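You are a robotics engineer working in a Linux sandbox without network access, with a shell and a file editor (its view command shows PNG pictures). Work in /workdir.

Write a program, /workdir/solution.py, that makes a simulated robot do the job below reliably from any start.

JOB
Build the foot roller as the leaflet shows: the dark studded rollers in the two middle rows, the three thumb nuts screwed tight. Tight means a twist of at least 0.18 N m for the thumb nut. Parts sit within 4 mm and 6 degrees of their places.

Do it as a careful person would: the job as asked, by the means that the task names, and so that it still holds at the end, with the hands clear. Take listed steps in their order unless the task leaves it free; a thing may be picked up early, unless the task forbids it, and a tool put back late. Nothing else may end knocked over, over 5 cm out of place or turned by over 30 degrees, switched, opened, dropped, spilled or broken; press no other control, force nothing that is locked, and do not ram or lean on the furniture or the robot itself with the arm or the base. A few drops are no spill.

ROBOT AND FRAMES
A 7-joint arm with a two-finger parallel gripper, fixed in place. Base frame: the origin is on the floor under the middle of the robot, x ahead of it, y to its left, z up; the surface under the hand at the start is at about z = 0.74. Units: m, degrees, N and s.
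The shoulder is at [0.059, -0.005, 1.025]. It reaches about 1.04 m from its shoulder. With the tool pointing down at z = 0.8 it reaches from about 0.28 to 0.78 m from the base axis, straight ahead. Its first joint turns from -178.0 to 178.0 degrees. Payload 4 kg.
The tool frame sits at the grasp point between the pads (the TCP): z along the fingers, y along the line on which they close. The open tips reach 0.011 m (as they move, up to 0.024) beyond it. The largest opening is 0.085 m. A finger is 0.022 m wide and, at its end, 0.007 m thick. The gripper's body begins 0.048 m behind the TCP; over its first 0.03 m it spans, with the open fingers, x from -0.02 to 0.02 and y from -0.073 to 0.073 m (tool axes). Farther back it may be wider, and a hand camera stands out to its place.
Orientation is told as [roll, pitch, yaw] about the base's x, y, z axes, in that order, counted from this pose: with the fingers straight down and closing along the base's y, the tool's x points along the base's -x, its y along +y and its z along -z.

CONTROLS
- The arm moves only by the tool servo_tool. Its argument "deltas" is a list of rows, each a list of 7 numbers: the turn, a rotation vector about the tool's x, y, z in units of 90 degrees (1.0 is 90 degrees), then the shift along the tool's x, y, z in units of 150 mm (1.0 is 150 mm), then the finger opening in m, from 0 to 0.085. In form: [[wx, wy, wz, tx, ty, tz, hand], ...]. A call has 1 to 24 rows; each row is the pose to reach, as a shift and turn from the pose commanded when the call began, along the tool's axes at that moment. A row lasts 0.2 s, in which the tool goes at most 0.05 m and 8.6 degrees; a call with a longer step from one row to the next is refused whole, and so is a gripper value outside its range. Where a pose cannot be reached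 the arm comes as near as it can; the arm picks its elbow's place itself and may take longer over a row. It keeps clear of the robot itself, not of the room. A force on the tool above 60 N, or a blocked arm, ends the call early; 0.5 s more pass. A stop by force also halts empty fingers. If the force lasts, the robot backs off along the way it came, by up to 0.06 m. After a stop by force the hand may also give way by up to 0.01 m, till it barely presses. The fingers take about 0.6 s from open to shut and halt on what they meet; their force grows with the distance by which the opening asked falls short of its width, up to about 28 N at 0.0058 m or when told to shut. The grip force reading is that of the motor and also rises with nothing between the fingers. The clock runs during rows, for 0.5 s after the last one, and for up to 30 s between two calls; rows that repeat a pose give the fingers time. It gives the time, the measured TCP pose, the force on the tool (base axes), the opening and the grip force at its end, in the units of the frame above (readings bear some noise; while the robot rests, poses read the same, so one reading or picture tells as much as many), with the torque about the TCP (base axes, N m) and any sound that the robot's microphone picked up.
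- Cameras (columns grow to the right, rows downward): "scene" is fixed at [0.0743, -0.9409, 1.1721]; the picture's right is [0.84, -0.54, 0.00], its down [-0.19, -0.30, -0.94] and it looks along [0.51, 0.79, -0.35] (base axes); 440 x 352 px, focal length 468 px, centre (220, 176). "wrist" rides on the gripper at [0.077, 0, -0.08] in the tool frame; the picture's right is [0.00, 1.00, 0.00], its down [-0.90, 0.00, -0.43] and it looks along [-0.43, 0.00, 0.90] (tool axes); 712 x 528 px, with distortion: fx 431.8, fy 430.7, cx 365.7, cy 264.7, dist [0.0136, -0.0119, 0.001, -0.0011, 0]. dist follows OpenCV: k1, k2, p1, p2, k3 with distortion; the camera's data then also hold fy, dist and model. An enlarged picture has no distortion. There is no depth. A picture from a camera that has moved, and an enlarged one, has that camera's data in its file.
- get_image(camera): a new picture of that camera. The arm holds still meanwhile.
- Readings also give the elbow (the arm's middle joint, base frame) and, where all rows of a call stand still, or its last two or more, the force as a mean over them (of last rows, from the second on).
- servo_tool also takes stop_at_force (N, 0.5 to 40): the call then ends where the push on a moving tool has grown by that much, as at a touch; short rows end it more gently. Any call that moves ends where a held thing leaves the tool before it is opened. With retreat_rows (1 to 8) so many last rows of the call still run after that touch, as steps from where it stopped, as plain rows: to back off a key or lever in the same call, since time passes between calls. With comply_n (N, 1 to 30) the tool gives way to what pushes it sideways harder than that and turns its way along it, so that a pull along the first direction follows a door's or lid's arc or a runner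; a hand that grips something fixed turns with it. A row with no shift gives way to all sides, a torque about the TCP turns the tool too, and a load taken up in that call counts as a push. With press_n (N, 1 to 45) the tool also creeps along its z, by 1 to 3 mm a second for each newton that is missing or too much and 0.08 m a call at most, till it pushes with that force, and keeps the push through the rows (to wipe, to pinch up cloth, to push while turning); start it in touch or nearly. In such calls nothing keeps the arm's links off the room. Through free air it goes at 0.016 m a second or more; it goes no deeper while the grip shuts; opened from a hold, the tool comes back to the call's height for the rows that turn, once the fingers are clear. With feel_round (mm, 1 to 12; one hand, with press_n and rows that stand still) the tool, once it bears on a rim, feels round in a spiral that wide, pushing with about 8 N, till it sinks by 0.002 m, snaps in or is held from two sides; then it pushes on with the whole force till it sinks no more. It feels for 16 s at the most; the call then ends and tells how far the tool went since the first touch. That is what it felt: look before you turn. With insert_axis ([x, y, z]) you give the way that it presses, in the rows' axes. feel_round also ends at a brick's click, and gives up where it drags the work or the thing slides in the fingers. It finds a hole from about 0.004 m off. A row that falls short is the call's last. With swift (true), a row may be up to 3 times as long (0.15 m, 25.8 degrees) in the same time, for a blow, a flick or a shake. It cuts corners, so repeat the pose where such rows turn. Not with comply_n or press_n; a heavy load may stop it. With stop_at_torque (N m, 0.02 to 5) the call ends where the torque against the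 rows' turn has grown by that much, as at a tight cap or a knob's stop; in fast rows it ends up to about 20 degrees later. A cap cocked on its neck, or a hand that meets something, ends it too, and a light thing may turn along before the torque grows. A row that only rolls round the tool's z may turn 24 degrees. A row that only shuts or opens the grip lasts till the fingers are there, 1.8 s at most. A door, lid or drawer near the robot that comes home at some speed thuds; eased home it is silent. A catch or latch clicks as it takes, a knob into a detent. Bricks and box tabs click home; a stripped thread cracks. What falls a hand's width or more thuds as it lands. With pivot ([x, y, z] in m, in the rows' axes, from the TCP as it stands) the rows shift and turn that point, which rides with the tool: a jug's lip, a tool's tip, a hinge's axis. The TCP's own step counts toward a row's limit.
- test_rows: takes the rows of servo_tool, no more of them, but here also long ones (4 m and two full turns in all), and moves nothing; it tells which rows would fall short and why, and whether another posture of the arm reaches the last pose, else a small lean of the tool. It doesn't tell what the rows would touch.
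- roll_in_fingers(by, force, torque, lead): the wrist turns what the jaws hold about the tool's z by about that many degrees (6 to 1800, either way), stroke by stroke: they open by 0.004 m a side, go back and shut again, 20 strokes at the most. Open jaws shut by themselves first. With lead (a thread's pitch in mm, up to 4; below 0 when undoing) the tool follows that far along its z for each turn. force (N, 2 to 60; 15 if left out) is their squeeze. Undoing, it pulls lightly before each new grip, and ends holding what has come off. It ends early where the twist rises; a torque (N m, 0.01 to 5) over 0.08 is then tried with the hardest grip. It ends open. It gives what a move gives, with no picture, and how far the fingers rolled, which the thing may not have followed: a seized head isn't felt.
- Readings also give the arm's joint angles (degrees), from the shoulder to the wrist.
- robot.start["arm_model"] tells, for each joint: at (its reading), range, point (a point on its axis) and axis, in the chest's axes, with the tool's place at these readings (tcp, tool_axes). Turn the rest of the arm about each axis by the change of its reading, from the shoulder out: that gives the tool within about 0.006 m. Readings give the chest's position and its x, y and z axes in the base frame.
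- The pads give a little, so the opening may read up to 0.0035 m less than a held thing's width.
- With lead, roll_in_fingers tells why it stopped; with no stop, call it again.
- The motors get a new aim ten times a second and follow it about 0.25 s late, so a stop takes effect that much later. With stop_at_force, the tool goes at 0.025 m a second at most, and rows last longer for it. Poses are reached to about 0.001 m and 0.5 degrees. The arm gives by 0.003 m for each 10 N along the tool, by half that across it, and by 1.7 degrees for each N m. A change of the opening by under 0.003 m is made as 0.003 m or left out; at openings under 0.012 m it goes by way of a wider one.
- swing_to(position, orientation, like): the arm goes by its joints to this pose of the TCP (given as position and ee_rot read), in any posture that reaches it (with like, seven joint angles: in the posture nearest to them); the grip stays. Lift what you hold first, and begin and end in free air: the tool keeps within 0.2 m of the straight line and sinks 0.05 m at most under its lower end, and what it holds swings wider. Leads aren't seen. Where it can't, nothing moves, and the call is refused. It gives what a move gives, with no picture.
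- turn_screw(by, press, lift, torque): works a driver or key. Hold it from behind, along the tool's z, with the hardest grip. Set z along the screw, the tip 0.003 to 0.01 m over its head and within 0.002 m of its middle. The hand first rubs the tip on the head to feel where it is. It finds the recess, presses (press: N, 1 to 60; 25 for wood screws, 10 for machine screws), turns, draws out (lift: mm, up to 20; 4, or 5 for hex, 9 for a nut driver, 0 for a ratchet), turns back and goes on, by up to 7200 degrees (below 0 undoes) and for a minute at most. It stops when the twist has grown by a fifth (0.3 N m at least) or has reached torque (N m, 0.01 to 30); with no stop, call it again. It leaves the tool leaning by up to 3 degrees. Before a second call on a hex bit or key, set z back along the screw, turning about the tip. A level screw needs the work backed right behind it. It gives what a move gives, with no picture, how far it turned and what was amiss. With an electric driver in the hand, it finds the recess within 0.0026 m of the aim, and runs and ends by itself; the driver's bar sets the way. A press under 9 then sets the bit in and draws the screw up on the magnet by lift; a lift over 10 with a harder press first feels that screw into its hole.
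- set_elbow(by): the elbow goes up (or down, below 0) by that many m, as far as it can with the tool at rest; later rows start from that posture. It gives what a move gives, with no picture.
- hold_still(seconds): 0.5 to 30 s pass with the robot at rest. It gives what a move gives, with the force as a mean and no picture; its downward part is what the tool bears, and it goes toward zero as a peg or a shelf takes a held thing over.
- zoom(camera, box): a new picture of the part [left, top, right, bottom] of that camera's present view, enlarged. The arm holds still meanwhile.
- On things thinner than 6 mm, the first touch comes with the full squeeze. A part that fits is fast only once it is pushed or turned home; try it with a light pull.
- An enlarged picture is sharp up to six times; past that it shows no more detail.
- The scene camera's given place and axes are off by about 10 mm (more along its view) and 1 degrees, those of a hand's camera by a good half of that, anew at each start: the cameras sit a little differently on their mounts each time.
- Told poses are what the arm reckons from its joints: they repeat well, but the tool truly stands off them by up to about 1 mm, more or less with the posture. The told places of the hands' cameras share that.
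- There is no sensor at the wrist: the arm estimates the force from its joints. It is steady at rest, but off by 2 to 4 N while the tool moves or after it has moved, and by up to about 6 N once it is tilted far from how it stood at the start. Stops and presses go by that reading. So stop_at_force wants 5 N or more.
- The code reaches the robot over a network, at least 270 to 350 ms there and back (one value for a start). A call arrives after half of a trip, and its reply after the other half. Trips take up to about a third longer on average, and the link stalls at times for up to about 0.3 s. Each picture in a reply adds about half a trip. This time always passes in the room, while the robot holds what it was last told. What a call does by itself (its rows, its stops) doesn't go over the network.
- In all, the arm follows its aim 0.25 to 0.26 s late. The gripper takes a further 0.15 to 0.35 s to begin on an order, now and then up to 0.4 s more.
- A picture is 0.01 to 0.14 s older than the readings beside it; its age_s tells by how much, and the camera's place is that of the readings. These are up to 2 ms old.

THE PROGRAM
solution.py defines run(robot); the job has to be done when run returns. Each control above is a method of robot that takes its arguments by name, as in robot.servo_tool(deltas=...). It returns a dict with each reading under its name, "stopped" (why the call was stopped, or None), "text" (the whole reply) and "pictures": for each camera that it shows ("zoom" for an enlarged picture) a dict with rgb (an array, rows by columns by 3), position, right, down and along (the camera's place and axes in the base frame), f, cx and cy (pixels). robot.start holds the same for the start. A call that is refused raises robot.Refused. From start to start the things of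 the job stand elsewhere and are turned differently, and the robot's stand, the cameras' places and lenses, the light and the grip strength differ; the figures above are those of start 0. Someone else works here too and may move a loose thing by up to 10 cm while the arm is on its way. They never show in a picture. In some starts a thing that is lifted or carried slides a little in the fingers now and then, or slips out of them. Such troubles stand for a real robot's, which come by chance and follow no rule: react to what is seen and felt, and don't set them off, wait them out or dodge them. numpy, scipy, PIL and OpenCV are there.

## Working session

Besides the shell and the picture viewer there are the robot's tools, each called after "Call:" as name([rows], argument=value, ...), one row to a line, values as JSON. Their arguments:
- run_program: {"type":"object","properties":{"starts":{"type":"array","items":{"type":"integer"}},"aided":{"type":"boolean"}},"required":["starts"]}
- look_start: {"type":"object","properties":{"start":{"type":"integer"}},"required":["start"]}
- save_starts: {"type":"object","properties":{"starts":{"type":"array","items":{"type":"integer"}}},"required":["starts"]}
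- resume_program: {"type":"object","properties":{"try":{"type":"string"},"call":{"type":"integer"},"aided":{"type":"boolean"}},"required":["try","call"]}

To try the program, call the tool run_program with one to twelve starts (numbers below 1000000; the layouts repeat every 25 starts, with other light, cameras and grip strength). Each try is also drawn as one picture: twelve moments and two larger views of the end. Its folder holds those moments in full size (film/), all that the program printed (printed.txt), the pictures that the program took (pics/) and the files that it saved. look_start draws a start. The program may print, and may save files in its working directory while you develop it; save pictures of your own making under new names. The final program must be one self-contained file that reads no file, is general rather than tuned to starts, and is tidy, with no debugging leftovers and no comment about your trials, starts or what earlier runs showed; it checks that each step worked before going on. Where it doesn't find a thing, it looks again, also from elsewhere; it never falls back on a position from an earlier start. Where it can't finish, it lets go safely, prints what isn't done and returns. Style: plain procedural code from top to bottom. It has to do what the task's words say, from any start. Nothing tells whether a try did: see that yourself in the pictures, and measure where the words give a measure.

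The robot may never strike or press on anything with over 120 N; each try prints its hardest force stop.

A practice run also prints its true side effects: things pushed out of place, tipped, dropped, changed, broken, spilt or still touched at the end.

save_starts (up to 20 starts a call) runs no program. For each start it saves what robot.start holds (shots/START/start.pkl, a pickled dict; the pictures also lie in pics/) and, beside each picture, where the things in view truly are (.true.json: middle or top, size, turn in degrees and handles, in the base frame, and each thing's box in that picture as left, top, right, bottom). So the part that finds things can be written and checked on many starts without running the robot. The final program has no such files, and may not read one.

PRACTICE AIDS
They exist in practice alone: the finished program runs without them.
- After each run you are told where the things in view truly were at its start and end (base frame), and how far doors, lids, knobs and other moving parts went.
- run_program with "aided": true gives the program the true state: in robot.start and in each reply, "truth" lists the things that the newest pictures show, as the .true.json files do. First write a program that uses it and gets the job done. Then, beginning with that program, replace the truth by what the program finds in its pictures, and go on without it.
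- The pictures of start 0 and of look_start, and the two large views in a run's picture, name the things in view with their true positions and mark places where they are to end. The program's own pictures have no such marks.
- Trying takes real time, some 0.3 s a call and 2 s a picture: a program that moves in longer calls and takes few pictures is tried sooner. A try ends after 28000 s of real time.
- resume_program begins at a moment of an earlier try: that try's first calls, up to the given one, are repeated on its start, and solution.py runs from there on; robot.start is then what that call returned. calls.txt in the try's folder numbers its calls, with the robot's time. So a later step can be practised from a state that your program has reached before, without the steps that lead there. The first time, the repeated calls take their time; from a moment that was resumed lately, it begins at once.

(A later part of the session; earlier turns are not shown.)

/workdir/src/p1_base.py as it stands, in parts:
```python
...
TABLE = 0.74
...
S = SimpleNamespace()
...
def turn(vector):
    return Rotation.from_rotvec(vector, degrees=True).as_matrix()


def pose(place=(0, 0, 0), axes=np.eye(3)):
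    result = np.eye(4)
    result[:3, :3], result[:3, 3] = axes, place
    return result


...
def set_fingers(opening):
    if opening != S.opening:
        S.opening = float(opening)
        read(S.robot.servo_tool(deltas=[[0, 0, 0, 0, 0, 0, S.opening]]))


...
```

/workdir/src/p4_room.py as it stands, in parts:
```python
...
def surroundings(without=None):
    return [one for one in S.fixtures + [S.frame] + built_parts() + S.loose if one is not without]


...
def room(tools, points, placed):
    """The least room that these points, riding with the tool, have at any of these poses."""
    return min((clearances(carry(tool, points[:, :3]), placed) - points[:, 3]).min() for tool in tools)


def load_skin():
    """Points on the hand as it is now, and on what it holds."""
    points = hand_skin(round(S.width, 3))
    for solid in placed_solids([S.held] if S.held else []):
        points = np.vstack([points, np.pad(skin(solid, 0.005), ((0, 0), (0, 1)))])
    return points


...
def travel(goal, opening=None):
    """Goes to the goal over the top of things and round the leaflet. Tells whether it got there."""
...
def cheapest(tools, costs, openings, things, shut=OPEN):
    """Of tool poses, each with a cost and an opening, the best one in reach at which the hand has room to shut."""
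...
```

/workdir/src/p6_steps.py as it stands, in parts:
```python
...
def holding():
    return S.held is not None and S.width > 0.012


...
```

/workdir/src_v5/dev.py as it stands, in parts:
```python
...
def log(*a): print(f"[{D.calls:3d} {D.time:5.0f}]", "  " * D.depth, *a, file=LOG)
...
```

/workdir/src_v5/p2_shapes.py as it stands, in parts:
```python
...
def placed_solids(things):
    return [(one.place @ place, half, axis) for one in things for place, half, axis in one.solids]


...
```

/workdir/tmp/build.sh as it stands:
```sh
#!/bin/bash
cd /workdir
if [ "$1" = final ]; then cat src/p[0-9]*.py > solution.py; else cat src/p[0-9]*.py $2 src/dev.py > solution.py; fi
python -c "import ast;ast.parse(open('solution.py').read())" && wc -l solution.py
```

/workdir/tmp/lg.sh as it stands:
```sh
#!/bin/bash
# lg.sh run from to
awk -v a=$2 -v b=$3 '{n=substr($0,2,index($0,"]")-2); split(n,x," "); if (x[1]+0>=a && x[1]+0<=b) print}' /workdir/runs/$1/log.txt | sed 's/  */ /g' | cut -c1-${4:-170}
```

View /workdir/tmp/o.png

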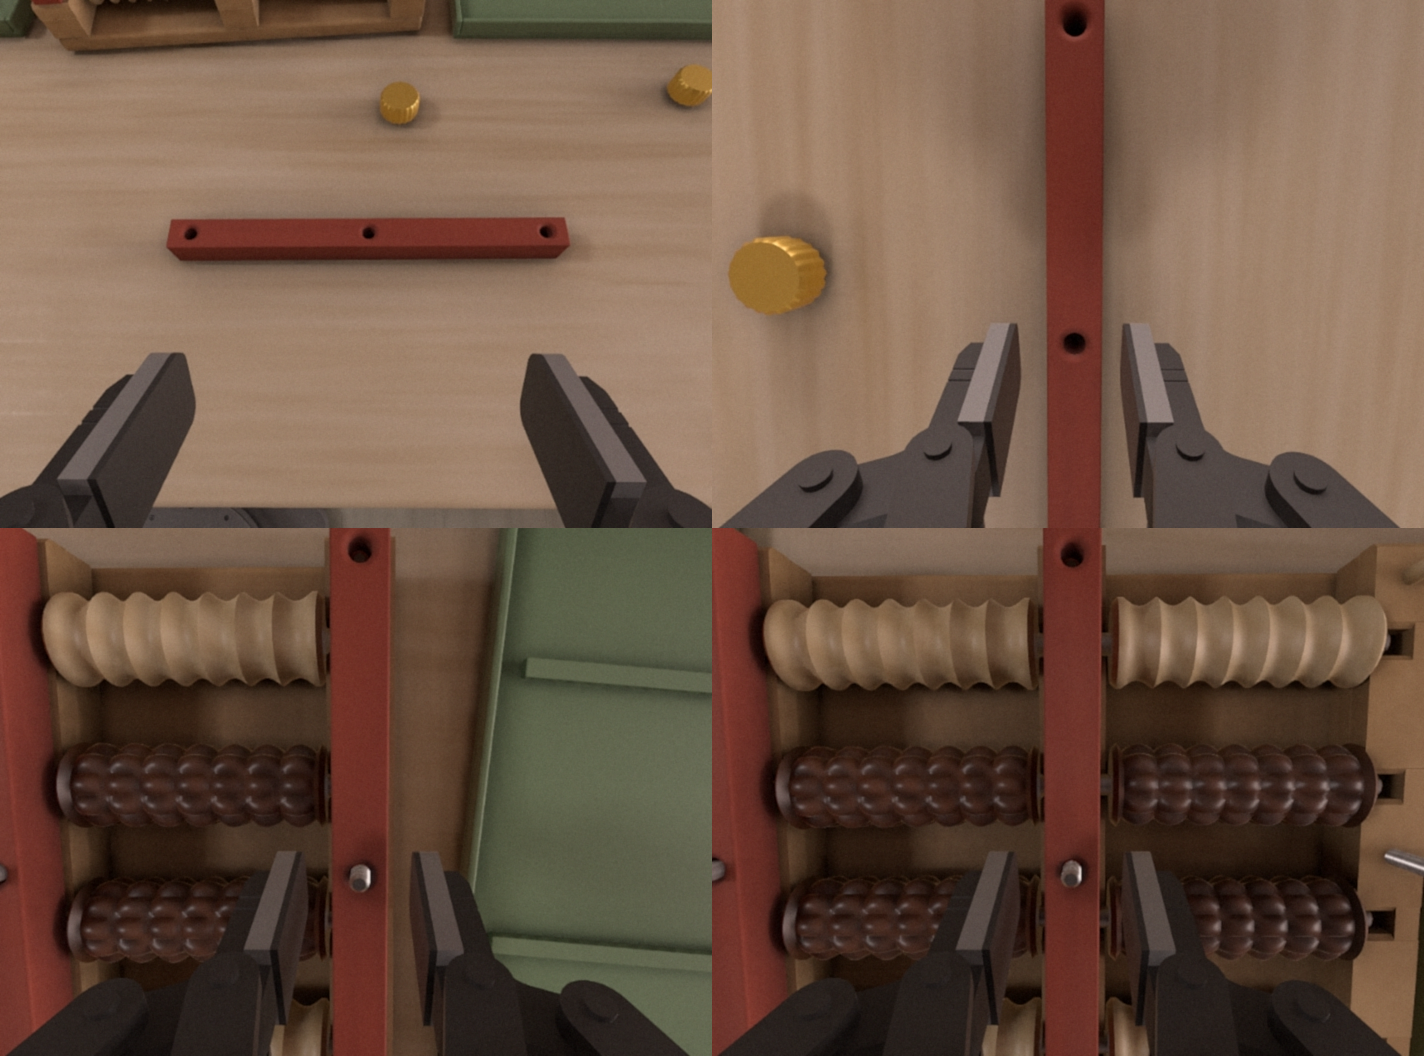

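```bash
cd /workdir; cat > src/stress5.py <<'E'

# ---- dev only: lets each rail fall on its side somewhere near its way, to practise the recovery
_insert, _work = insert, work_through
TIPPED = SimpleNamespace(rng=None, done=set())
def work_through(steps):
    steps = [s for s in steps if s.kind == "rail"]
    if TIPPED.rng is None: TIPPED.rng = np.random.default_rng(int(S.mount[0, 3] * 1e7) % 100000)
    return _work(steps)
def insert(seat):
    T = TIPPED
    if len(S.built) in T.done or len(S.built) == 0 and T.rng.random() < 0.5:
        T.done.add(len(S.built))
        return _insert(seat)
    T.done.add(len(S.built))
    here = S.tool @ S.held.place
    for _ in range(60):
        p = here[:3, 3] + T.rng.uniform(0, 0.5) ** 2 * 2 * ((S.frame.place @ seat)[:3, 3] - here[:3, 3]) + T.rng.normal(size=3) * (0.015, 0.04, 0)
        p[2] = TABLE + T.rng.uniform(0.06, 0.09)
        axes = turn(T.rng.normal() * 10 * Z) @ here[:3, :3] @ turn(T.rng.choice([-1, 1]) * T.rng.uniform(45, 62) * X)
        tool = pose(p, axes) @ inv(S.held.place)
        plan = cheapest(tool[None], np.zeros(1), np.full(1, 0.029), surroundings(), 0.018)
        if plan and room([tool], load_skin(), placed_solids(surroundings())) > 0.005 and travel(tool):
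            log("STRESS tip at", p * 1000)
            set_fingers(0.06)
            S.robot.hold_still(seconds=1.0)
            set_fingers(0)
            return False
        if not holding(): return False
    return _insert(seat)
E
tmp/build.sh dev src/stress5.py
```

```text
1727 solution.py
```

Call:
run_program(starts=[2,5,7,9,10,13,15,17,19,21,23,26], aided=true)

```text
start 2: the program ran to its end; ended at 938 s after 389 calls; force stops 0; side effects: none; picture: runs/054_start2/film.png
truly, at the start (base frame, m): foot roller frame middle [0.64, -0.049, 0.774], turned -86.0 degrees; ribbed roller middle [0.552, 0.304, 0.762], turned -90.0 degrees; ribbed roller middle [0.614, 0.176, 0.762], turned -90.0 degrees; studded roller middle [0.552, 0.176, 0.762], turned -90.0 degrees; studded roller middle [0.676, 0.304, 0.762], turned -90.0 degrees; studded roller middle [0.676, 0.176, 0.762], turned -90.0 degrees; studded roller middle [0.738, 0.176, 0.762], turned -90.0 degrees; ribbed roller middle [0.614, 0.304, 0.762], turned -90.0 degrees; ribbed roller middle [0.738, 0.304, 0.762], turned -90.0 degrees; cover rail middle [0.645, -0.25, 0.762], turned -90.0 degrees; cover rail middle [0.645, -0.302, 0.762], turned -90.0 degrees; cover rail middle [0.645, -0.354, 0.762], turned -90.0 degrees; thumb nut middle [0.399, -0.198, 0.748], turned 55.0 degrees; thumb nut middle [0.467, -0.15, 0.748], turned 101.0 degrees; thumb nut middle [0.837, -0.412, 0.748], turned -67.0 degrees; roller tray middle [0.645, 0.24, 0.748], turned -90.0 degrees
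truly, at the end (base frame, m): foot roller frame middle [0.64, -0.049, 0.774], turned -86.0 degrees; ribbed roller middle [0.552, 0.304, 0.762], turned -90.0 degrees; ribbed roller middle [0.614, 0.176, 0.762], turned -90.0 degrees; studded roller middle [0.552, 0.176, 0.762], turned -90.0 degrees; studded roller middle [0.676, 0.304, 0.762], turned -90.0 degrees; studded roller middle [0.676, 0.176, 0.762], turned -90.0 degrees; studded roller middle [0.738, 0.176, 0.762], turned -90.0 degrees; ribbed roller middle [0.614, 0.304, 0.762], turned -90.0 degrees; ribbed roller middle [0.738, 0.304, 0.762], turned -90.0 degrees; cover rail middle [0.648, -0.166, 0.789], turned -86.0 degrees; cover rail middle [0.63, 0.07, 0.789], turned -86.0 degrees; cover rail middle [0.639, -0.048, 0.789], turned -86.0 degrees; thumb nut middle [0.399, -0.198, 0.748], turned 55.0 degrees; thumb nut middle [0.467, -0.15, 0.748], turned 101.0 degrees; thumb nut middle [0.837, -0.412, 0.748], turned -67.0 degrees; foot roller leaflet middle [0.878, -0.05, 0.873], turned -90.0 degrees
The foot roller is built.
notes: insert@63 pick@118 insert@217 insert@311 | pics 64 calls 389 cpu 234

start 5: the program ran to its end; ended at 1001 s after 391 calls; force stops 0; side effects: none; picture: runs/054_start5/film.png
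truly, at the start (base frame, m): foot roller frame middle [0.624, -0.098, 0.774], turned -90.0 degrees; ribbed roller middle [0.552, 0.254, 0.762], turned -90.0 degrees; ribbed roller middle [0.614, 0.126, 0.762], turned -90.0 degrees; studded roller middle [0.552, 0.126, 0.762], turned -90.0 degrees; studded roller middle [0.676, 0.254, 0.762], turned -90.0 degrees; studded roller middle [0.676, 0.126, 0.762], turned -90.0 degrees; studded roller middle [0.738, 0.126, 0.762], turned -90.0 degrees; ribbed roller middle [0.614, 0.254, 0.762], turned -90.0 degrees; ribbed roller middle [0.738, 0.254, 0.762], turned -90.0 degrees; cover rail middle [0.645, -0.3, 0.762], turned -90.0 degrees; cover rail middle [0.645, -0.352, 0.762], turned -90.0 degrees; cover rail middle [0.645, -0.404, 0.762], turned -90.0 degrees; thumb nut middle [0.431, -0.393, 0.748], turned 158.0 degrees; thumb nut middle [0.738, -0.561, 0.748], turned 64.0 degrees; thumb nut middle [0.831, -0.456, 0.748], turned 91.0 degrees; cover rail tray middle [0.645, -0.39, 0.748], turned -90.0 degrees
truly, at the end (base frame, m): foot roller frame middle [0.624, -0.098, 0.774], turned -90.0 degrees; ribbed roller middle [0.552, 0.254, 0.762], turned -90.0 degrees; ribbed roller middle [0.614, 0.126, 0.762], turned -90.0 degrees; studded roller middle [0.552, 0.126, 0.762], turned -90.0 degrees; studded roller middle [0.676, 0.254, 0.762], turned -90.0 degrees; studded roller middle [0.676, 0.126, 0.762], turned -90.0 degrees; studded roller middle [0.738, 0.126, 0.762], turned -90.0 degrees; ribbed roller middle [0.614, 0.254, 0.762], turned -90.0 degrees; ribbed roller middle [0.738, 0.254, 0.762], turned -90.0 degrees; cover rail middle [0.624, 0.021, 0.789], turned -90.0 degrees; cover rail middle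 [0.625, -0.217, 0.789], turned -90.0 degrees; cover rail middle [0.624, -0.098, 0.789], turned -90.0 degrees; thumb nut middle [0.431, -0.393, 0.748], turned 158.0 degrees; thumb nut middle [0.738, -0.561, 0.748], turned 64.0 degrees; thumb nut middle [0.831, -0.456, 0.748], turned 91.0 degrees; foot roller leaflet middle [0.877, -0.1, 0.873], turned -90.0 degrees
The foot roller is built.
notes: insert@92 pick@148 insert@249 pick@305 | pics 64 calls 391 cpu 236

start 7: the program ran to its end; ended at 598 s after 257 calls; force stops 0; side effects: none; picture: runs/054_start7/film.png
truly, at the start (base frame, m): foot roller frame middle [0.609, -0.149, 0.774], turned -85.0 degrees; ribbed roller middle [0.552, 0.204, 0.762], turned -90.0 degrees; ribbed roller middle [0.614, 0.076, 0.762], turned -90.0 degrees; studded roller middle [0.552, 0.076, 0.762], turned -90.0 degrees; studded roller middle [0.676, 0.204, 0.762], turned -90.0 degrees; studded roller middle [0.676, 0.076, 0.762], turned -90.0 degrees; studded roller middle [0.738, 0.076, 0.762], turned -90.0 degrees; ribbed roller middle [0.614, 0.204, 0.762], turned -90.0 degrees; ribbed roller middle [0.738, 0.204, 0.762], turned -90.0 degrees; cover rail middle [0.645, -0.35, 0.762], turned -90.0 degrees; cover rail middle [0.645, -0.402, 0.762], turned -90.0 degrees; cover rail middle [0.645, -0.454, 0.762], turned -90.0 degrees; thumb nut middle [0.381, -0.185, 0.748], turned 112.0 degrees; thumb nut middle [0.687, -0.521, 0.754], turned 14.0 degrees; thumb nut middle [0.758, -0.529, 0.754], turned -178.0 degrees; cover rail tray middle [0.645, -0.44, 0.748], turned -90.0 degrees
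truly, at the end (base frame, m): foot roller frame middle [0.609, -0.149, 0.774], turned -85.0 degrees; ribbed roller middle [0.552, 0.204, 0.762], turned -90.0 degrees; ribbed roller middle [0.614, 0.076, 0.762], turned -90.0 degrees; studded roller middle [0.552, 0.076, 0.762], turned -90.0 degrees; studded roller middle [0.676, 0.204, 0.762], turned -90.0 degrees; studded roller middle [0.676, 0.076, 0.762], turned -90.0 degrees; studded roller middle [0.738, 0.076, 0.762], turned -90.0 degrees; ribbed roller middle [0.614, 0.204, 0.762], turned -90.0 degrees; ribbed roller middle [0.738, 0.204, 0.762], turned -90.0 degrees; cover rail middle [0.599, -0.032, 0.789], turned -85.0 degrees; cover rail middle [0.609, -0.15, 0.789], turned -85.0 degrees; cover rail middle [0.619, -0.267, 0.789], turned -86.0 degrees; thumb nut middle [0.381, -0.185, 0.748], turned 112.0 degrees; thumb nut middle [0.687, -0.521, 0.754], turned 14.0 degrees; thumb nut middle [0.758, -0.529, 0.754], turned -178.0 degrees; foot roller leaflet middle [0.877, -0.15, 0.873], turned -90.0 degrees
The foot roller is built.
notes: insert@92 insert@181 | pics 42 calls 257 cpu 158

start 9: the program ran to its end; ended at 1181 s after 468 calls; force stops 0; side effects: none; picture: runs/054_start9/film.png
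truly, at the start (base frame, m): foot roller frame middle [0.636, -0.098, 0.774], turned -87.0 degrees; ribbed roller middle [0.552, 0.254, 0.762], turned -90.0 degrees; ribbed roller middle [0.614, 0.126, 0.762], turned -90.0 degrees; studded roller middle [0.552, 0.126, 0.762], turned -90.0 degrees; studded roller middle [0.676, 0.254, 0.762], turned -90.0 degrees; studded roller middle [0.676, 0.126, 0.762], turned -90.0 degrees; studded roller middle [0.738, 0.126, 0.762], turned -90.0 degrees; ribbed roller middle [0.614, 0.254, 0.762], turned -90.0 degrees; ribbed roller middle [0.738, 0.254, 0.762], turned -90.0 degrees; cover rail middle [0.645, -0.3, 0.762], turned -90.0 degrees; cover rail middle [0.645, -0.352, 0.762], turned -90.0 degrees; cover rail middle [0.645, -0.404, 0.762], turned -90.0 degrees; thumb nut middle [0.656, -0.57, 0.748], turned 13.0 degrees; thumb nut middle [0.852, -0.36, 0.748], turned -8.0 degrees; thumb nut middle [0.898, -0.417, 0.748], turned 95.0 degrees; roller tray middle [0.645, 0.19, 0.748], turned -90.0 degrees
truly, at the end (base frame, m): 
The foot roller is built.
notes: insert@92 pick@143 pick@193 pick@248 insert@383 | pics 87 calls 468 cpu 332

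start 10: the program ran to its end; ended at 931 s after 391 calls; force stops 0; side effects: none; picture: runs/054_start10/film.png
truly, at the start (base frame, m): foot roller frame middle [0.635, -0.098, 0.774], turned -93.0 degrees; ribbed roller middle [0.563, 0.257, 0.762], turned -92.0 degrees; ribbed roller middle [0.623, 0.127, 0.762], turned -91.0 degrees; studded roller middle [0.56, 0.129, 0.762], turned -91.0 degrees; studded roller middle [0.688, 0.253, 0.762], turned -91.0 degrees; studded roller middle [0.685, 0.126, 0.762], turned -91.0 degrees; studded roller middle [0.747, 0.124, 0.762], turned -91.0 degrees; ribbed roller middle [0.626, 0.255, 0.762], turned -91.0 degrees; ribbed roller middle [0.75, 0.252, 0.762], turned -91.0 degrees; cover rail middle [0.643, -0.3, 0.762], turned -91.0 degrees; cover rail middle [0.642, -0.352, 0.762], turned -91.0 degrees; cover rail middle [0.641, -0.404, 0.762], turned -91.0 degrees; thumb nut middle [0.523, -0.48, 0.754], turned -116.0 degrees; thumb nut middle [0.414, -0.23, 0.748], turned -9.0 degrees; thumb nut middle [0.872, -0.44, 0.748], turned -51.0 degrees
truly, at the end (base frame, m): foot roller frame middle [0.635, -0.098, 0.774], turned -93.0 degrees; ribbed roller middle [0.563, 0.257, 0.762], turned -92.0 degrees; ribbed roller middle [0.623, 0.127, 0.762], turned -91.0 degrees; studded roller middle [0.56, 0.129, 0.762], turned -91.0 degrees; studded roller middle [0.688, 0.253, 0.762], turned -91.0 degrees; studded roller middle [0.685, 0.126, 0.762], turned -91.0 degrees; studded roller middle [0.747, 0.124, 0.762], turned -91.0 degrees; ribbed roller middle [0.626, 0.255, 0.762], turned -91.0 degrees; ribbed roller middle [0.75, 0.252, 0.762], turned -91.0 degrees; cover rail middle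 [0.643, 0.02, 0.789], turned -93.0 degrees; cover rail middle [0.634, -0.098, 0.789], turned -93.0 degrees; cover rail middle [0.628, -0.217, 0.789], turned 86.0 degrees; thumb nut middle [0.523, -0.48, 0.754], turned -116.0 degrees; thumb nut middle [0.414, -0.23, 0.748], turned -9.0 degrees; thumb nut middle [0.872, -0.44, 0.748], turned -51.0 degrees; foot roller leaflet middle [0.881, -0.105, 0.873], turned -91.0 degrees
The foot roller is built.
notes: insert@60 insert@154 insert@248 pick@304 | pics 65 calls 391 cpu 238

start 13: the program ran to its end; ended at 903 s after 366 calls; force stops 0; side effects: none; picture: runs/054_start13/film.png
truly, at the start (base frame, m): foot roller frame middle [0.64, -0.2, 0.774], turned -90.0 degrees; ribbed roller middle [0.552, 0.154, 0.762], turned -90.0 degrees; ribbed roller middle [0.614, 0.026, 0.762], turned -90.0 degrees; studded roller middle [0.552, 0.026, 0.762], turned -90.0 degrees; studded roller middle [0.676, 0.154, 0.762], turned -90.0 degrees; studded roller middle [0.676, 0.026, 0.762], turned -90.0 degrees; studded roller middle [0.738, 0.026, 0.762], turned -90.0 degrees; ribbed roller middle [0.614, 0.154, 0.762], turned -90.0 degrees; ribbed roller middle [0.738, 0.154, 0.762], turned -90.0 degrees; cover rail middle [0.645, -0.4, 0.762], turned -90.0 degrees; cover rail middle [0.645, -0.452, 0.762], turned -90.0 degrees; cover rail middle [0.645, -0.504, 0.762], turned -90.0 degrees; thumb nut middle [0.438, -0.481, 0.748], turned 141.0 degrees; thumb nut middle [0.398, -0.239, 0.748], turned 57.0 degrees; thumb nut middle [0.872, -0.46, 0.748], turned -154.0 degrees
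truly, at the end (base frame, m): foot roller frame middle [0.64, -0.2, 0.774], turned -90.0 degrees; ribbed roller middle [0.552, 0.154, 0.762], turned -90.0 degrees; ribbed roller middle [0.614, 0.026, 0.762], turned -90.0 degrees; studded roller middle [0.552, 0.026, 0.762], turned -90.0 degrees; studded roller middle [0.676, 0.154, 0.762], turned -90.0 degrees; studded roller middle [0.676, 0.026, 0.762], turned -90.0 degrees; studded roller middle [0.738, 0.026, 0.762], turned -90.0 degrees; ribbed roller middle [0.614, 0.154, 0.762], turned -90.0 degrees; ribbed roller middle [0.738, 0.154, 0.762], turned -90.0 degrees; cover rail middle [0.64, -0.081, 0.789], turned -90.0 degrees; cover rail middle [0.64, -0.201, 0.789], turned -90.0 degrees; cover rail middle [0.641, -0.319, 0.789], turned -90.0 degrees; thumb nut middle [0.438, -0.481, 0.748], turned 141.0 degrees; thumb nut middle [0.398, -0.239, 0.748], turned 57.0 degrees; thumb nut middle [0.872, -0.46, 0.748], turned -154.0 degrees; roller tray middle [0.645, 0.09, 0.748], turned -90.0 degrees
The foot roller is built.
notes: insert@59 insert@153 plan_grasp@193 plan_grasp@193 insert@294 | pics 63 calls 366 cpu 235

start 15: the program ran to its end; ended at 586 s after 257 calls; force stops 0; side effects: none; picture: runs/054_start15/film.png
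truly, at the start (base frame, m): foot roller frame middle [0.64, -0.15, 0.774], turned -90.0 degrees; ribbed roller middle [0.552, 0.204, 0.762], turned -90.0 degrees; ribbed roller middle [0.614, 0.076, 0.762], turned -90.0 degrees; studded roller middle [0.552, 0.076, 0.762], turned -90.0 degrees; studded roller middle [0.676, 0.204, 0.762], turned -90.0 degrees; studded roller middle [0.676, 0.076, 0.762], turned -90.0 degrees; studded roller middle [0.738, 0.076, 0.762], turned -90.0 degrees; ribbed roller middle [0.614, 0.204, 0.762], turned -90.0 degrees; ribbed roller middle [0.738, 0.204, 0.762], turned -90.0 degrees; cover rail middle [0.645, -0.35, 0.762], turned -90.0 degrees; cover rail middle [0.645, -0.402, 0.762], turned -90.0 degrees; cover rail middle [0.645, -0.454, 0.762], turned -90.0 degrees; thumb nut middle [0.394, -0.259, 0.748], turned 44.0 degrees; thumb nut middle [0.833, -0.537, 0.748], turned -177.0 degrees; thumb nut middle [0.832, -0.39, 0.748], turned -89.0 degrees
truly, at the end (base frame, m): foot roller frame middle [0.64, -0.15, 0.774], turned -90.0 degrees; ribbed roller middle [0.552, 0.204, 0.762], turned -90.0 degrees; ribbed roller middle [0.614, 0.076, 0.762], turned -90.0 degrees; studded roller middle [0.552, 0.076, 0.762], turned -90.0 degrees; studded roller middle [0.676, 0.204, 0.762], turned -90.0 degrees; studded roller middle [0.676, 0.076, 0.762], turned -90.0 degrees; studded roller middle [0.738, 0.076, 0.762], turned -90.0 degrees; ribbed roller middle [0.614, 0.204, 0.762], turned -90.0 degrees; ribbed roller middle [0.738, 0.204, 0.762], turned -90.0 degrees; cover rail middle [0.64, -0.032, 0.789], turned -90.0 degrees; cover rail middle [0.64, -0.151, 0.789], turned 90.0 degrees; cover rail middle [0.639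, -0.268, 0.789], turned 90.0 degrees; thumb nut middle [0.394, -0.259, 0.748], turned 44.0 degrees; thumb nut middle [0.833, -0.537, 0.748], turned -177.0 degrees; thumb nut middle [0.832, -0.39, 0.748], turned -89.0 degrees; foot roller leaflet middle [0.877, -0.15, 0.873], turned -90.0 degrees
The foot roller is built.
notes: insert@92 insert@185 | pics 42 calls 257 cpu 144

start 17: the program ran to its end; ended at 932 s after 396 calls; force stops 0; side effects: none; picture: runs/054_start17/film.png
truly, at the start (base frame, m): foot roller frame middle [0.64, -0.05, 0.774], turned -90.0 degrees; ribbed roller middle [0.552, 0.304, 0.762], turned -90.0 degrees; ribbed roller middle [0.614, 0.176, 0.762], turned -90.0 degrees; studded roller middle [0.552, 0.176, 0.762], turned -90.0 degrees; studded roller middle [0.676, 0.304, 0.762], turned -90.0 degrees; studded roller middle [0.676, 0.176, 0.762], turned -90.0 degrees; studded roller middle [0.738, 0.176, 0.762], turned -90.0 degrees; ribbed roller middle [0.614, 0.304, 0.762], turned -90.0 degrees; ribbed roller middle [0.738, 0.304, 0.762], turned -90.0 degrees; cover rail middle [0.481, -0.211, 0.75], turned -9.0 degrees; cover rail middle [0.645, -0.302, 0.762], turned -90.0 degrees; cover rail middle [0.645, -0.354, 0.762], turned -90.0 degrees; thumb nut middle [0.472, -0.361, 0.748], turned -11.0 degrees; thumb nut middle [0.625, -0.246, 0.754], turned -147.0 degrees; thumb nut middle [0.835, -0.335, 0.748], turned -124.0 degrees; roller tray middle [0.645, 0.24, 0.748], turned -90.0 degrees
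truly, at the end (base frame, m): 
The foot roller is built.
notes: insert@64 insert@162 insert@258 pick@314 | pics 64 calls 396 cpu 246

start 19: the program ran to its end; ended at 1405 s after 556 calls; force stops 0; side effects: none; picture: runs/054_start19/film.png
truly, at the start (base frame, m): foot roller frame middle [0.632, -0.106, 0.774], turned -89.0 degrees; ribbed roller middle [0.552, 0.254, 0.762], turned -90.0 degrees; ribbed roller middle [0.614, 0.126, 0.762], turned -90.0 degrees; studded roller middle [0.552, 0.126, 0.762], turned -90.0 degrees; studded roller middle [0.676, 0.254, 0.762], turned -90.0 degrees; studded roller middle [0.676, 0.126, 0.762], turned -90.0 degrees; studded roller middle [0.738, 0.126, 0.762], turned -90.0 degrees; ribbed roller middle [0.614, 0.254, 0.762], turned -90.0 degrees; ribbed roller middle [0.738, 0.254, 0.762], turned -90.0 degrees; cover rail middle [0.645, -0.3, 0.762], turned -90.0 degrees; cover rail middle [0.645, -0.352, 0.762], turned -90.0 degrees; cover rail middle [0.645, -0.404, 0.762], turned -90.0 degrees; thumb nut middle [0.44, -0.513, 0.748], turned 177.0 degrees; thumb nut middle [0.854, -0.557, 0.748], turned -83.0 degrees; thumb nut middle [0.842, -0.365, 0.748], turned 122.0 degrees; roller tray middle [0.645, 0.19, 0.748], turned -90.0 degrees
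truly, at the end (base frame, m): foot roller frame middle [0.632, -0.106, 0.774], turned -89.0 degrees; ribbed roller middle [0.552, 0.254, 0.762], turned -90.0 degrees; ribbed roller middle [0.614, 0.126, 0.762], turned -90.0 degrees; studded roller middle [0.552, 0.126, 0.762], turned -90.0 degrees; studded roller middle [0.676, 0.254, 0.762], turned -90.0 degrees; studded roller middle [0.676, 0.126, 0.762], turned -90.0 degrees; studded roller middle [0.738, 0.126, 0.762], turned -90.0 degrees; ribbed roller middle [0.614, 0.254, 0.762], turned -90.0 degrees; ribbed roller middle [0.738, 0.254, 0.762], turned -90.0 degrees; cover rail middle [0.632, -0.106, 0.789], turned 91.0 degrees; cover rail middle [0.63, 0.012, 0.789], turned -89.0 degrees; cover rail middle [0.634, -0.224, 0.789], turned 91.0 degrees; thumb nut middle [0.44, -0.513, 0.748], turned 177.0 degrees; thumb nut middle [0.854, -0.557, 0.748], turned -83.0 degrees; thumb nut middle [0.842, -0.365, 0.748], turned 122.0 degrees; foot roller leaflet middle [0.877, -0.1, 0.873], turned -90.0 degrees
The foot roller is built.
notes: insert@60 pick@116 insert@221 insert@311 pick@366 plan_grasp@424 pick@424 plan_grasp@467 | pics 97 calls 556 cpu 369

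start 21: the program ran to its end; ended at 1555 s after 615 calls; force stops 0; side effects: none; picture: runs/054_start21/film.png
truly, at the start (base frame, m): foot roller frame middle [0.633, -0.199, 0.774], turned -89.0 degrees; ribbed roller middle [0.552, 0.154, 0.762], turned -90.0 degrees; ribbed roller middle [0.614, 0.026, 0.762], turned -90.0 degrees; studded roller middle [0.552, 0.026, 0.762], turned -90.0 degrees; studded roller middle [0.676, 0.154, 0.762], turned -90.0 degrees; studded roller middle [0.676, 0.026, 0.762], turned -90.0 degrees; studded roller middle [0.738, 0.026, 0.762], turned -90.0 degrees; ribbed roller middle [0.614, 0.154, 0.762], turned -90.0 degrees; ribbed roller middle [0.738, 0.154, 0.762], turned -90.0 degrees; cover rail middle [0.645, -0.4, 0.762], turned -90.0 degrees; cover rail middle [0.645, -0.452, 0.762], turned -90.0 degrees; cover rail middle [0.645, -0.504, 0.762], turned -90.0 degrees; thumb nut middle [0.462, -0.5, 0.748], turned -109.0 degrees; thumb nut middle [0.494, -0.395, 0.748], turned -133.0 degrees; thumb nut middle [0.864, -0.569, 0.748], turned -95.0 degrees
truly, at the end (base frame, m): foot roller frame middle [0.633, -0.199, 0.774], turned -89.0 degrees; ribbed roller middle [0.552, 0.154, 0.762], turned -90.0 degrees; ribbed roller middle [0.614, 0.026, 0.762], turned -90.0 degrees; studded roller middle [0.552, 0.026, 0.762], turned -90.0 degrees; studded roller middle [0.676, 0.154, 0.762], turned -90.0 degrees; studded roller middle [0.676, 0.026, 0.762], turned -90.0 degrees; studded roller middle [0.738, 0.026, 0.762], turned -90.0 degrees; ribbed roller middle [0.614, 0.154, 0.762], turned -90.0 degrees; ribbed roller middle [0.738, 0.154, 0.762], turned -90.0 degrees; cover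 rail middle [0.632, -0.081, 0.789], turned -90.0 degrees; cover rail middle [0.633, -0.2, 0.789], turned -89.0 degrees; cover rail middle [0.634, -0.318, 0.789], turned 91.0 degrees; thumb nut middle [0.462, -0.5, 0.748], turned -109.0 degrees; thumb nut middle [0.494, -0.395, 0.748], turned -133.0 degrees; thumb nut middle [0.864, -0.569, 0.748], turned -95.0 degrees; roller tray middle [0.645, 0.09, 0.748], turned -90.0 degrees
The foot roller is built.
notes: insert@94 travel@153 insert@153 insert@246 plan_grasp@288 plan_grasp@336 plan_grasp@375 plan_grasp@423 plan_grasp@471 pick@535 | pics 112 calls 615 cpu 426

start 23: the program ran to its end; ended at 981 s after 389 calls; force stops 0; side effects: none; picture: runs/054_start23/film.png
truly, at the start (base frame, m): foot roller frame middle [0.64, -0.1, 0.774], turned -90.0 degrees; ribbed roller middle [0.552, 0.254, 0.762], turned -90.0 degrees; ribbed roller middle [0.614, 0.126, 0.762], turned -90.0 degrees; studded roller middle [0.552, 0.126, 0.762], turned -90.0 degrees; studded roller middle [0.676, 0.254, 0.762], turned -90.0 degrees; studded roller middle [0.676, 0.126, 0.762], turned -90.0 degrees; studded roller middle [0.738, 0.126, 0.762], turned -90.0 degrees; ribbed roller middle [0.614, 0.254, 0.762], turned -90.0 degrees; ribbed roller middle [0.738, 0.254, 0.762], turned -90.0 degrees; cover rail middle [0.49, -0.302, 0.75], turned 2.0 degrees; cover rail middle [0.645, -0.352, 0.762], turned -90.0 degrees; cover rail middle [0.645, -0.404, 0.762], turned -90.0 degrees; thumb nut middle [0.462, -0.509, 0.748], turned 126.0 degrees; thumb nut middle [0.725, -0.565, 0.748], turned 112.0 degrees; thumb nut middle [0.881, -0.364, 0.748], turned 68.0 degrees
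truly, at the end (base frame, m): foot roller frame middle [0.64, -0.1, 0.774], turned -90.0 degrees; ribbed roller middle [0.552, 0.254, 0.762], turned -90.0 degrees; ribbed roller middle [0.614, 0.126, 0.762], turned -90.0 degrees; studded roller middle [0.552, 0.126, 0.762], turned -90.0 degrees; studded roller middle [0.676, 0.254, 0.762], turned -90.0 degrees; studded roller middle [0.676, 0.126, 0.762], turned -90.0 degrees; studded roller middle [0.738, 0.126, 0.762], turned -90.0 degrees; ribbed roller middle [0.614, 0.254, 0.762], turned -90.0 degrees; ribbed roller middle [0.738, 0.254, 0.762], turned -90.0 degrees; cover rail middle [0.64, 0.018, 0.789], turned 90.0 degrees; cover rail middle [0.64, -0.1, 0.789], turned 90.0 degrees; cover rail middle [0.64, -0.219, 0.789], turned 90.0 degrees; thumb nut middle [0.462, -0.509, 0.748], turned 126.0 degrees; thumb nut middle [0.725, -0.565, 0.748], turned 112.0 degrees; thumb nut middle [0.881, -0.364, 0.748], turned 68.0 degrees; foot roller leaflet middle [0.877, -0.1, 0.873], turned -90.0 degrees
The foot roller is built.
notes: insert@60 insert@158 pick@215 insert@313 | pics 64 calls 389 cpu 234

start 26: the program ran to its end; ended at 927 s after 380 calls; force stops 0; side effects: none; picture: runs/054_start26/film.png
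truly, at the start (base frame, m): foot roller frame middle [0.615, -0.197, 0.774], turned -85.0 degrees; ribbed roller middle [0.552, 0.154, 0.762], turned -90.0 degrees; ribbed roller middle [0.614, 0.026, 0.762], turned -90.0 degrees; studded roller middle [0.552, 0.026, 0.762], turned -90.0 degrees; studded roller middle [0.676, 0.154, 0.762], turned -90.0 degrees; studded roller middle [0.676, 0.026, 0.762], turned -90.0 degrees; studded roller middle [0.738, 0.026, 0.762], turned -90.0 degrees; ribbed roller middle [0.614, 0.154, 0.762], turned -90.0 degrees; ribbed roller middle [0.738, 0.154, 0.762], turned -90.0 degrees; cover rail middle [0.645, -0.4, 0.762], turned -90.0 degrees; cover rail middle [0.645, -0.452, 0.762], turned -90.0 degrees; cover rail middle [0.645, -0.504, 0.762], turned -90.0 degrees; thumb nut middle [0.457, -0.518, 0.748], turned 102.0 degrees; thumb nut middle [0.44, -0.318, 0.748], turned 115.0 degrees; thumb nut middle [0.76, -0.678, 0.748], turned 77.0 degrees; roller tray middle [0.645, 0.09, 0.748], turned -90.0 degrees
truly, at the end (base frame, m): foot roller frame middle [0.615, -0.197, 0.774], turned -85.0 degrees; ribbed roller middle [0.552, 0.154, 0.762], turned -90.0 degrees; ribbed roller middle [0.614, 0.026, 0.762], turned -90.0 degrees; studded roller middle [0.552, 0.026, 0.762], turned -90.0 degrees; studded roller middle [0.676, 0.154, 0.762], turned -90.0 degrees; studded roller middle [0.676, 0.026, 0.762], turned -90.0 degrees; studded roller middle [0.738, 0.026, 0.762], turned -90.0 degrees; ribbed roller middle [0.614, 0.154, 0.762], turned -90.0 degrees; ribbed roller middle [0.738, 0.154, 0.762], turned -90.0 degrees; cover rail middle [0.605, -0.079, 0.789], turned -85.0 degrees; cover rail middle [0.615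, -0.197, 0.789], turned -85.0 degrees; cover rail middle [0.625, -0.315, 0.789], turned -85.0 degrees; thumb nut middle [0.457, -0.518, 0.748], turned 102.0 degrees; thumb nut middle [0.44, -0.318, 0.748], turned 115.0 degrees; thumb nut middle [0.76, -0.678, 0.748], turned 77.0 degrees; roller tray middle [0.645, 0.09, 0.748], turned -90.0 degrees
The foot roller is built.
notes: insert@60 pick@112 insert@215 insert@304 | pics 64 calls 380 cpu 232
```

```bash
cd /workdir; tmp/lg.sh 054_start21 150 560 190 | grep -v "survey\|take_stock\|build_in\|see_frame\|---"; echo; tmp/lg.sh 054_start19 360 520 190 | grep -v "survey\|take_stock\|build_in\|see_frame\|---"; echo; tmp/lg.sh 054_start9 90 300 190 | grep -v "survey\|take_stock\|build_in\|see_frame\|---"; grep -h sits_right runs/054_start9/log.txt runs/054_start17/log.txt | sed 's/  */ /g'; python - <<'E'
from PIL import Image
a=[Image.open(f'/workdir/runs/054_start{s}/film.png').crop((0,600,1280,1000)) for s in (9,17)]
im=Image.new('RGB',(1280,800)); im.paste(a[0],(0,0)); im.paste(a[1],(0,400)); im.save('/workdir/tmp/o.png')
E
```

```text
[153 349] STOP servo_tool in row 5: the held thing left the [0.6851, -0.2841, 0.8562] [-1.5, -1.9, 0.3] 0.0
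[153 349] travel False [ 681.4 -199.3 849.9] y-179 l20 at [ 685.3 -284.1 856.4] y155 l19 
[153 349] insert False [ 685.3 -284.1 856.4] y155 l19 j[-13. 49. 24. 72. -26. 44. 17.] off [ 7.4 -63.7 47.5] 
[155 353] put_aside None [ 685.3 -283.9 886.9] y155 l19 
[192 445] examine None v37 at [ 647. -282.] -> rai[ 647. -281.7 783.3] ax[-87. 47. -17.] zz0.98 m0.78/0.76 err [ 0. -0.7 0.3] (tilt 10 yaw -118.0) cpu19
[197 472] see_again True v38 [ 647.2 -281.8 783.8] err [ 0.2 -0.8 0.8] (tilt 10 yaw -118.0) tool [ 639.7 -279.1 833.5] y152 l30 j[-14. 43. 18. 97. -44. 15. 36.] 
[213 496] see_held True v39 slid [-0.4 0.1 -0. -0. 0.3 0.1] m 0.74/0.76 err [ 0.5 -0.9 0.8] (tilt 1 yaw -89.0) 
[219 507] press [-3.1, 0.0, 7.0] [0.6292, -0.2004, 0.8112]
[220 508] insert True [ 629.5 -200.3 811.4] y-179 l20 j[-15. 44. 14. 93. -36. 30. 53.] off [ 0.6 -0.4 0.1] 
[224 513] sits_right True [-0.6 -0.8 0.5 0.3 -0.6 0. ] m 0.74 err [ 0.1 -0.2 0.5] (tilt 0 yaw -89.0) 
[229 522] see_again True v41 [ 645. -505. 762.6] err [ 0. -1. 0.6] (tilt 0 yaw -90.0) tool [ 641.4 -504.8 813.4] y-180 l20 j[-42. 68. 16. 38. -32. 64. 58.] 
[243 548] STRESS tip at [ 636.6 -521.4 822.3]
[246 554] insert False [ 625.4 -506.4 834.2] y-147 l60 j[-52. 57. -19. 97. -17. -35. 104.] off [ -0.2 -202.2 33.3] 
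[248 557] put_aside None [ 616.6 -483.4 849.4] y-147 l60 
[288 658] examine None v51 at [ 647. -541.] -> rai[ 649.9 -541.4 758.8] ax[91. 41. 4.] zz0.02 m0.81/0.81 err [-1.1 -1.4 -0.2] (tilt 89 yaw 0.0) cpu19
[288 658] plan_grasp None None 
[288 658] plan_drag [ 654.2 -541.3 797. ] y180 l20 way [-66.6 0. 0. ] 
[295 694] press [-3.3, 0.8, 7.5] [0.654, -0.5423, 0.7928]
[298 703] drag None [ 587.1 -541.6 829.3] y-180 l20 
[298 703] put_aside None [ 587.1 -541.6 829.3] y-180 l20 
[336 797] examine None v61 at [ 619. -534.] -> rai[ 613.5 -537.9 758.2] ax[87. 50. 3.] zz0.01 m0.80/0.80 err [-0.5 -0.9 0.2] (tilt 89 yaw 0.0) cpu18
[336 797] plan_grasp None None 
[336 797] plan_drag [ 616.2 -535.3 795. ] y180 l10 way [-66.6 0. 0. ] 
[342 830] STOP servo_tool in row 7: the force on the tool ch [0.617, -0.5351, 0.7918] [-1.1, -0.8, 1.8] 0.0
[343 831] press [-0.1, -1.8, 4.1] [0.6166, -0.5355, 0.7917]
[346 841] drag None [ 549.7 -535.7 831.3] y180 l10 
[346 841] put_aside None [ 549.7 -535.7 831.3] y180 l10 
[375 897] plan_grasp None None 
[375 897] plan_drag [ 609.1 -541.9 799.7] y80 l10 way [11.6 65.6 0. ] 
[382 939] press [-1.8, -0.9, 4.5] [0.6098, -0.5415, 0.7918]
[385 948] drag None [ 621. -476. 830.9] y80 l10 
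[385 948] put_aside None [ 621. -476. 830.9] y80 l10 
[423 1041] examine None v78 at [ 619. -520.] -> rai[ 621.3 -519.6 758. ] ax[81. 58. 3.] zz0.02 m0.80/0.80 err [-0.7 -1.6 0. ] (tilt 89 yaw 0.0) cpu18
[423 1041] plan_grasp None None 
[423 1041] plan_drag [ 624.1 -516.4 794.8] y180 l10 way [-66.6 0. 0. ] 
[429 1074] STOP servo_tool in row 7: the force on the tool ch [0.6246, -0.5168, 0.792] [-1.4, -0.6, 0.7] 0.0
[430 1075] press [-1.0, -1.9, 2.9] [0.6236, -0.5167, 0.7919]
[433 1084] drag None [ 556.9 -516.8 831.5] y180 l10 
[433 1084] put_aside None [ 556.9 -516.8 831.5] y180 l10 
[471 1176] examine None v88 at [ 612. -527.] -> rai[ 612.1 -525.7 756.6] ax[79. 61. 3.] zz-0.00 m0.80/0.80 err [-0.9 -1.7 -1.4] (tilt 90 yaw 37.0) cpu16
[471 1176] plan_grasp None None 
[471 1176] plan_drag [ 615. -522.4 793.3] y-166 l10 way [-64.6 -16.1 0. ] 
[477 1207] STOP servo_tool in row 8: the force on the tool ch [0.6153, -0.5228, 0.7914] [-0.4, -0.4, -0.1] 0.0
[478 1208] press [-1.4, 0.4, 3.0] [0.6153, -0.5229, 0.7914]
[481 1217] drag None [ 551.4 -539.2 830.6] y-166 l10 
[481 1217] put_aside None [ 551.4 -539.2 830.6] y-166 l10 
[519 1308] examine None v98 at [ 605. -527.] -> rai[ 606. -528.7 759.1] ax[78. 62. 1.] zz0.21 m0.82/0.82 err [ 0. -0.7 1.1] (tilt 78 yaw -48.0) cpu19
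[524 1336] see_again True v99 [ 606. -528.6 758.8] err [ 0. -0.6 0.8] (tilt 78 yaw -48.0) tool [ 596.1 -520.9 817.9] y-141 l16 j[-42. 64. 21. 44. -32. 64. 101.] 
[535 1352] pick False w 0.02 [ 600.1 -526.1 828.7] y-141 l16 firm False 
[539 1364] STOP servo_tool in row 8: the force on the tool ch [0.405, -0.3516, 0.7701] [-3.6, -4.2, 2.8] 0.02
[541 1368] put_aside None [ 379.5 -352.6 786.6] y-85 l57 

[366 890] pick False w 0.02 [ 656. -282.5 828.9] y-178 l1 firm False 
[371 904] STOP servo_tool in row 8: the force on the tool ch [0.4069, -0.3045, 0.7696] [-0.4, -2.7, -1.0] 0.02
[373 908] put_aside None [ 381. -304.8 785.7] y-90 l57 
[411 1006] examine None v72 at [ 423. -303.] -> rai[ 419.7 -303.7 750.1] ax[ -0. 100. 0.] zz1.00 m0.84/0.83 err [-1.3 0.3 0.1] (tilt 0 yaw 0.0) cpu18
[419 1049] see_again True v73 [ 493.3 -363.6 748.8] err [ 1.3 -0.6 -1.2] (tilt 0 yaw 0.0) tool [ 419.4 -299.2 801.5] y90 l20 j[ -5. 40. 34. 114. -10. 21. -50.] 
[424 1060] see_again True v74 [ 491.5 -413. 750.2] err [ -0.5 -50. 0.2] (tilt 0 yaw 0.0) tool [ 489.3 -444.1 806.8] y90 l50 j[ 7. 65. 56. 102. -8. 8. -66.] 
[424 1060] plan_grasp None None 
[424 1060] pick False w 0.0297 [ 489.3 -444.1 806.8] y90 l50 firm True cpu5
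[424 1060] put_aside None [ 489.3 -444.1 806.8] y90 l50 
[464 1163] examine None v84 at [ 493. -359.] -> rai[ 491.5 -363.6 749.9] ax[ -0. 100. -0.] zz1.00 m0.79/0.78 err [-0.5 -0.6 -0.1] (tilt 0 yaw 0.0) cpu18
[467 1189] plan_grasp None None 
[467 1189] plan_drag [ 497.2 -363.6 787.7] y180 l0 way [-66.6 0. 0. ] 
[473 1205] STOP servo_tool in row 7: the force on the tool ch [0.4964, -0.363, 0.7829] [0.1, -0.9, 0.7] 0.0
[474 1206] press [-1.1, 0.3, 5.4] [0.4965, -0.363, 0.7829]
[477 1216] drag None [ 431. -363.7 823.3] y-180 l0 
[477 1216] put_aside None [ 431. -363.7 823.3] y-180 l0 
[516 1307] examine None v94 at [ 430. -359.] -> rai[ 427.6 -363.5 750.1] ax[ 8. 100. -0.] zz1.00 m0.83/0.83 err [-0.4 0.5 0.1] (tilt 0 yaw -5.0) cpu18

[ 92 207] insert False [ 647.1 -330. 827.6] y-163 l58 j[ 21. 68. 58. 104. 3. -9. 8.] off [ 5.4 -248.3 27. ] 
[ 94 211] put_aside None [ 644.5 -304.7 845.3] y-163 l58 
[132 309] examine None v25 at [ 654. -380.] -> rai[ 655.7 -378.1 762.6] ax[-100. -2. 0.] zz1.00 m0.77/0.77 err [ 0.7 -1.1 0.6] (tilt 180 yaw 91.0) cpu21
[137 338] see_again True v26 [ 656.3 -377.7 763. ] err [ 1.3 -0.7 1. ] (tilt 180 yaw 91.0) tool [ 740.4 -374.2 814.8] y-179 l20 j[-25. 68. 31. 39. -45. 65. 51.] 
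[141 349] STOP servo_tool in row 9: the force on the tool ch [0.7411, -0.3732, 0.7874] [1.6, 1.4, 3.0] 0.0297
[143 352] pick False w 0.0297 [ 740.7 -374.8 814.1] y-179 l20 firm True 
[143 352] put_aside None [ 740.7 -374.8 814.1] y-179 l20 
[181 450] examine None v36 at [ 654. -380.] -> rai[ 655.6 -378. 762.6] ax[-100. -2. 0.] zz1.00 m0.77/0.77 err [ 0.6 -1. 0.6] (tilt 180 yaw 91.0) cpu21
[186 480] see_again True v37 [ 656.3 -377.6 763.1] err [ 1.3 -0.6 1.1] (tilt 180 yaw 91.0) tool [ 740.9 -373.3 814.7] y-179 l20 j[-25. 68. 30. 40. -44. 64. 50.] 
[193 493] pick False w 0.029 [ 741.8 -374.2 813.5] y-179 l20 firm True 
[193 493] put_aside None [ 741.8 -374.2 813.5] y-179 l20 
[231 592] examine None v47 at [ 654. -380.] -> rai[ 655.8 -378. 762.7] ax[-100. -2. 0.] zz1.00 m0.76/0.76 err [ 0.8 -1. 0.7] (tilt 180 yaw 91.0) cpu20
[236 621] see_again True v48 [ 696.8 -377. 762.3] err [41.8 0. 0.3] (tilt 180 yaw 91.0) tool [ 736.9 -373.9 816. ] y-179 l40 j[-33. 59. 12. 68. -66. 38. 86.] 
[239 626] see_again True v49 [ 696.8 -377. 762.3] err [41.8 0. 0.3] (tilt 180 yaw 91.0) tool [ 778.5 -374.7 813. ] y-178 l40 j[-30. 64. 15. 59. -62. 39. 78.] 
[248 643] pick False w 0.0287 [ 778.4 -374.7 812.9] y-179 l40 firm True cpu5
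[248 643] put_aside None [ 778.4 -374.7 812.9] y-179 l40 
[288 742] examine None v59 at [ 654. -380.] -> rai[ 655.8 -377.9 763.1] ax[-100. -2. 0.] zz1.00 m0.76/0.76 err [ 0.8 -0.9 1.1] (tilt 180 yaw 91.0) cpu19
[288 742] plan_drag [ 656. -383.5 801. ] y104 l0 way [-16.1 64.6 0. ] 
[295 778] press [2.3, -0.4, 7.8] [0.6558, -0.3834, 0.7961]
[298 787] drag None [ 640.1 -318.9 833.1] y104 l0 
[298 787] put_aside None [ 640.1 -318.9 833.1] y104 l0 
[ 70 166] sits_right True [-1. -0.1 1. 0.1 0. 0. ] m 0.80 err [ 1.1 -0.6 -0.2] (tilt 0 yaw -87.0) 
[365 949] sits_right True [-0.8 0.1 0.8 -0.2 0. -0.1] m 0.74 err [ 1.6 -0.9 0.2] (tilt 180 yaw 93.0) 
[464 1172] sits_right True [-0.3 0.3 1.5 -0. -0.4 0.1] m 0.73 
[140 333] sits_right True [-0.4 0.2 1.2 -0.1 -0.6 -0.2] m 0.77 err [ 0.5 -0.7 0.2] (tilt 0 yaw 90.0) 
[236 554] sits_right True [-0.7 0. 0.5 -0. -0.7 -0.2] m 0.75 err [ 0.6 -0.4 0.5] (tilt 180 yaw 90.0) 
[392 924] sits_right True [-0.7 -0.3 0.5 -0. -0.2 0.4] m 0.79 
```

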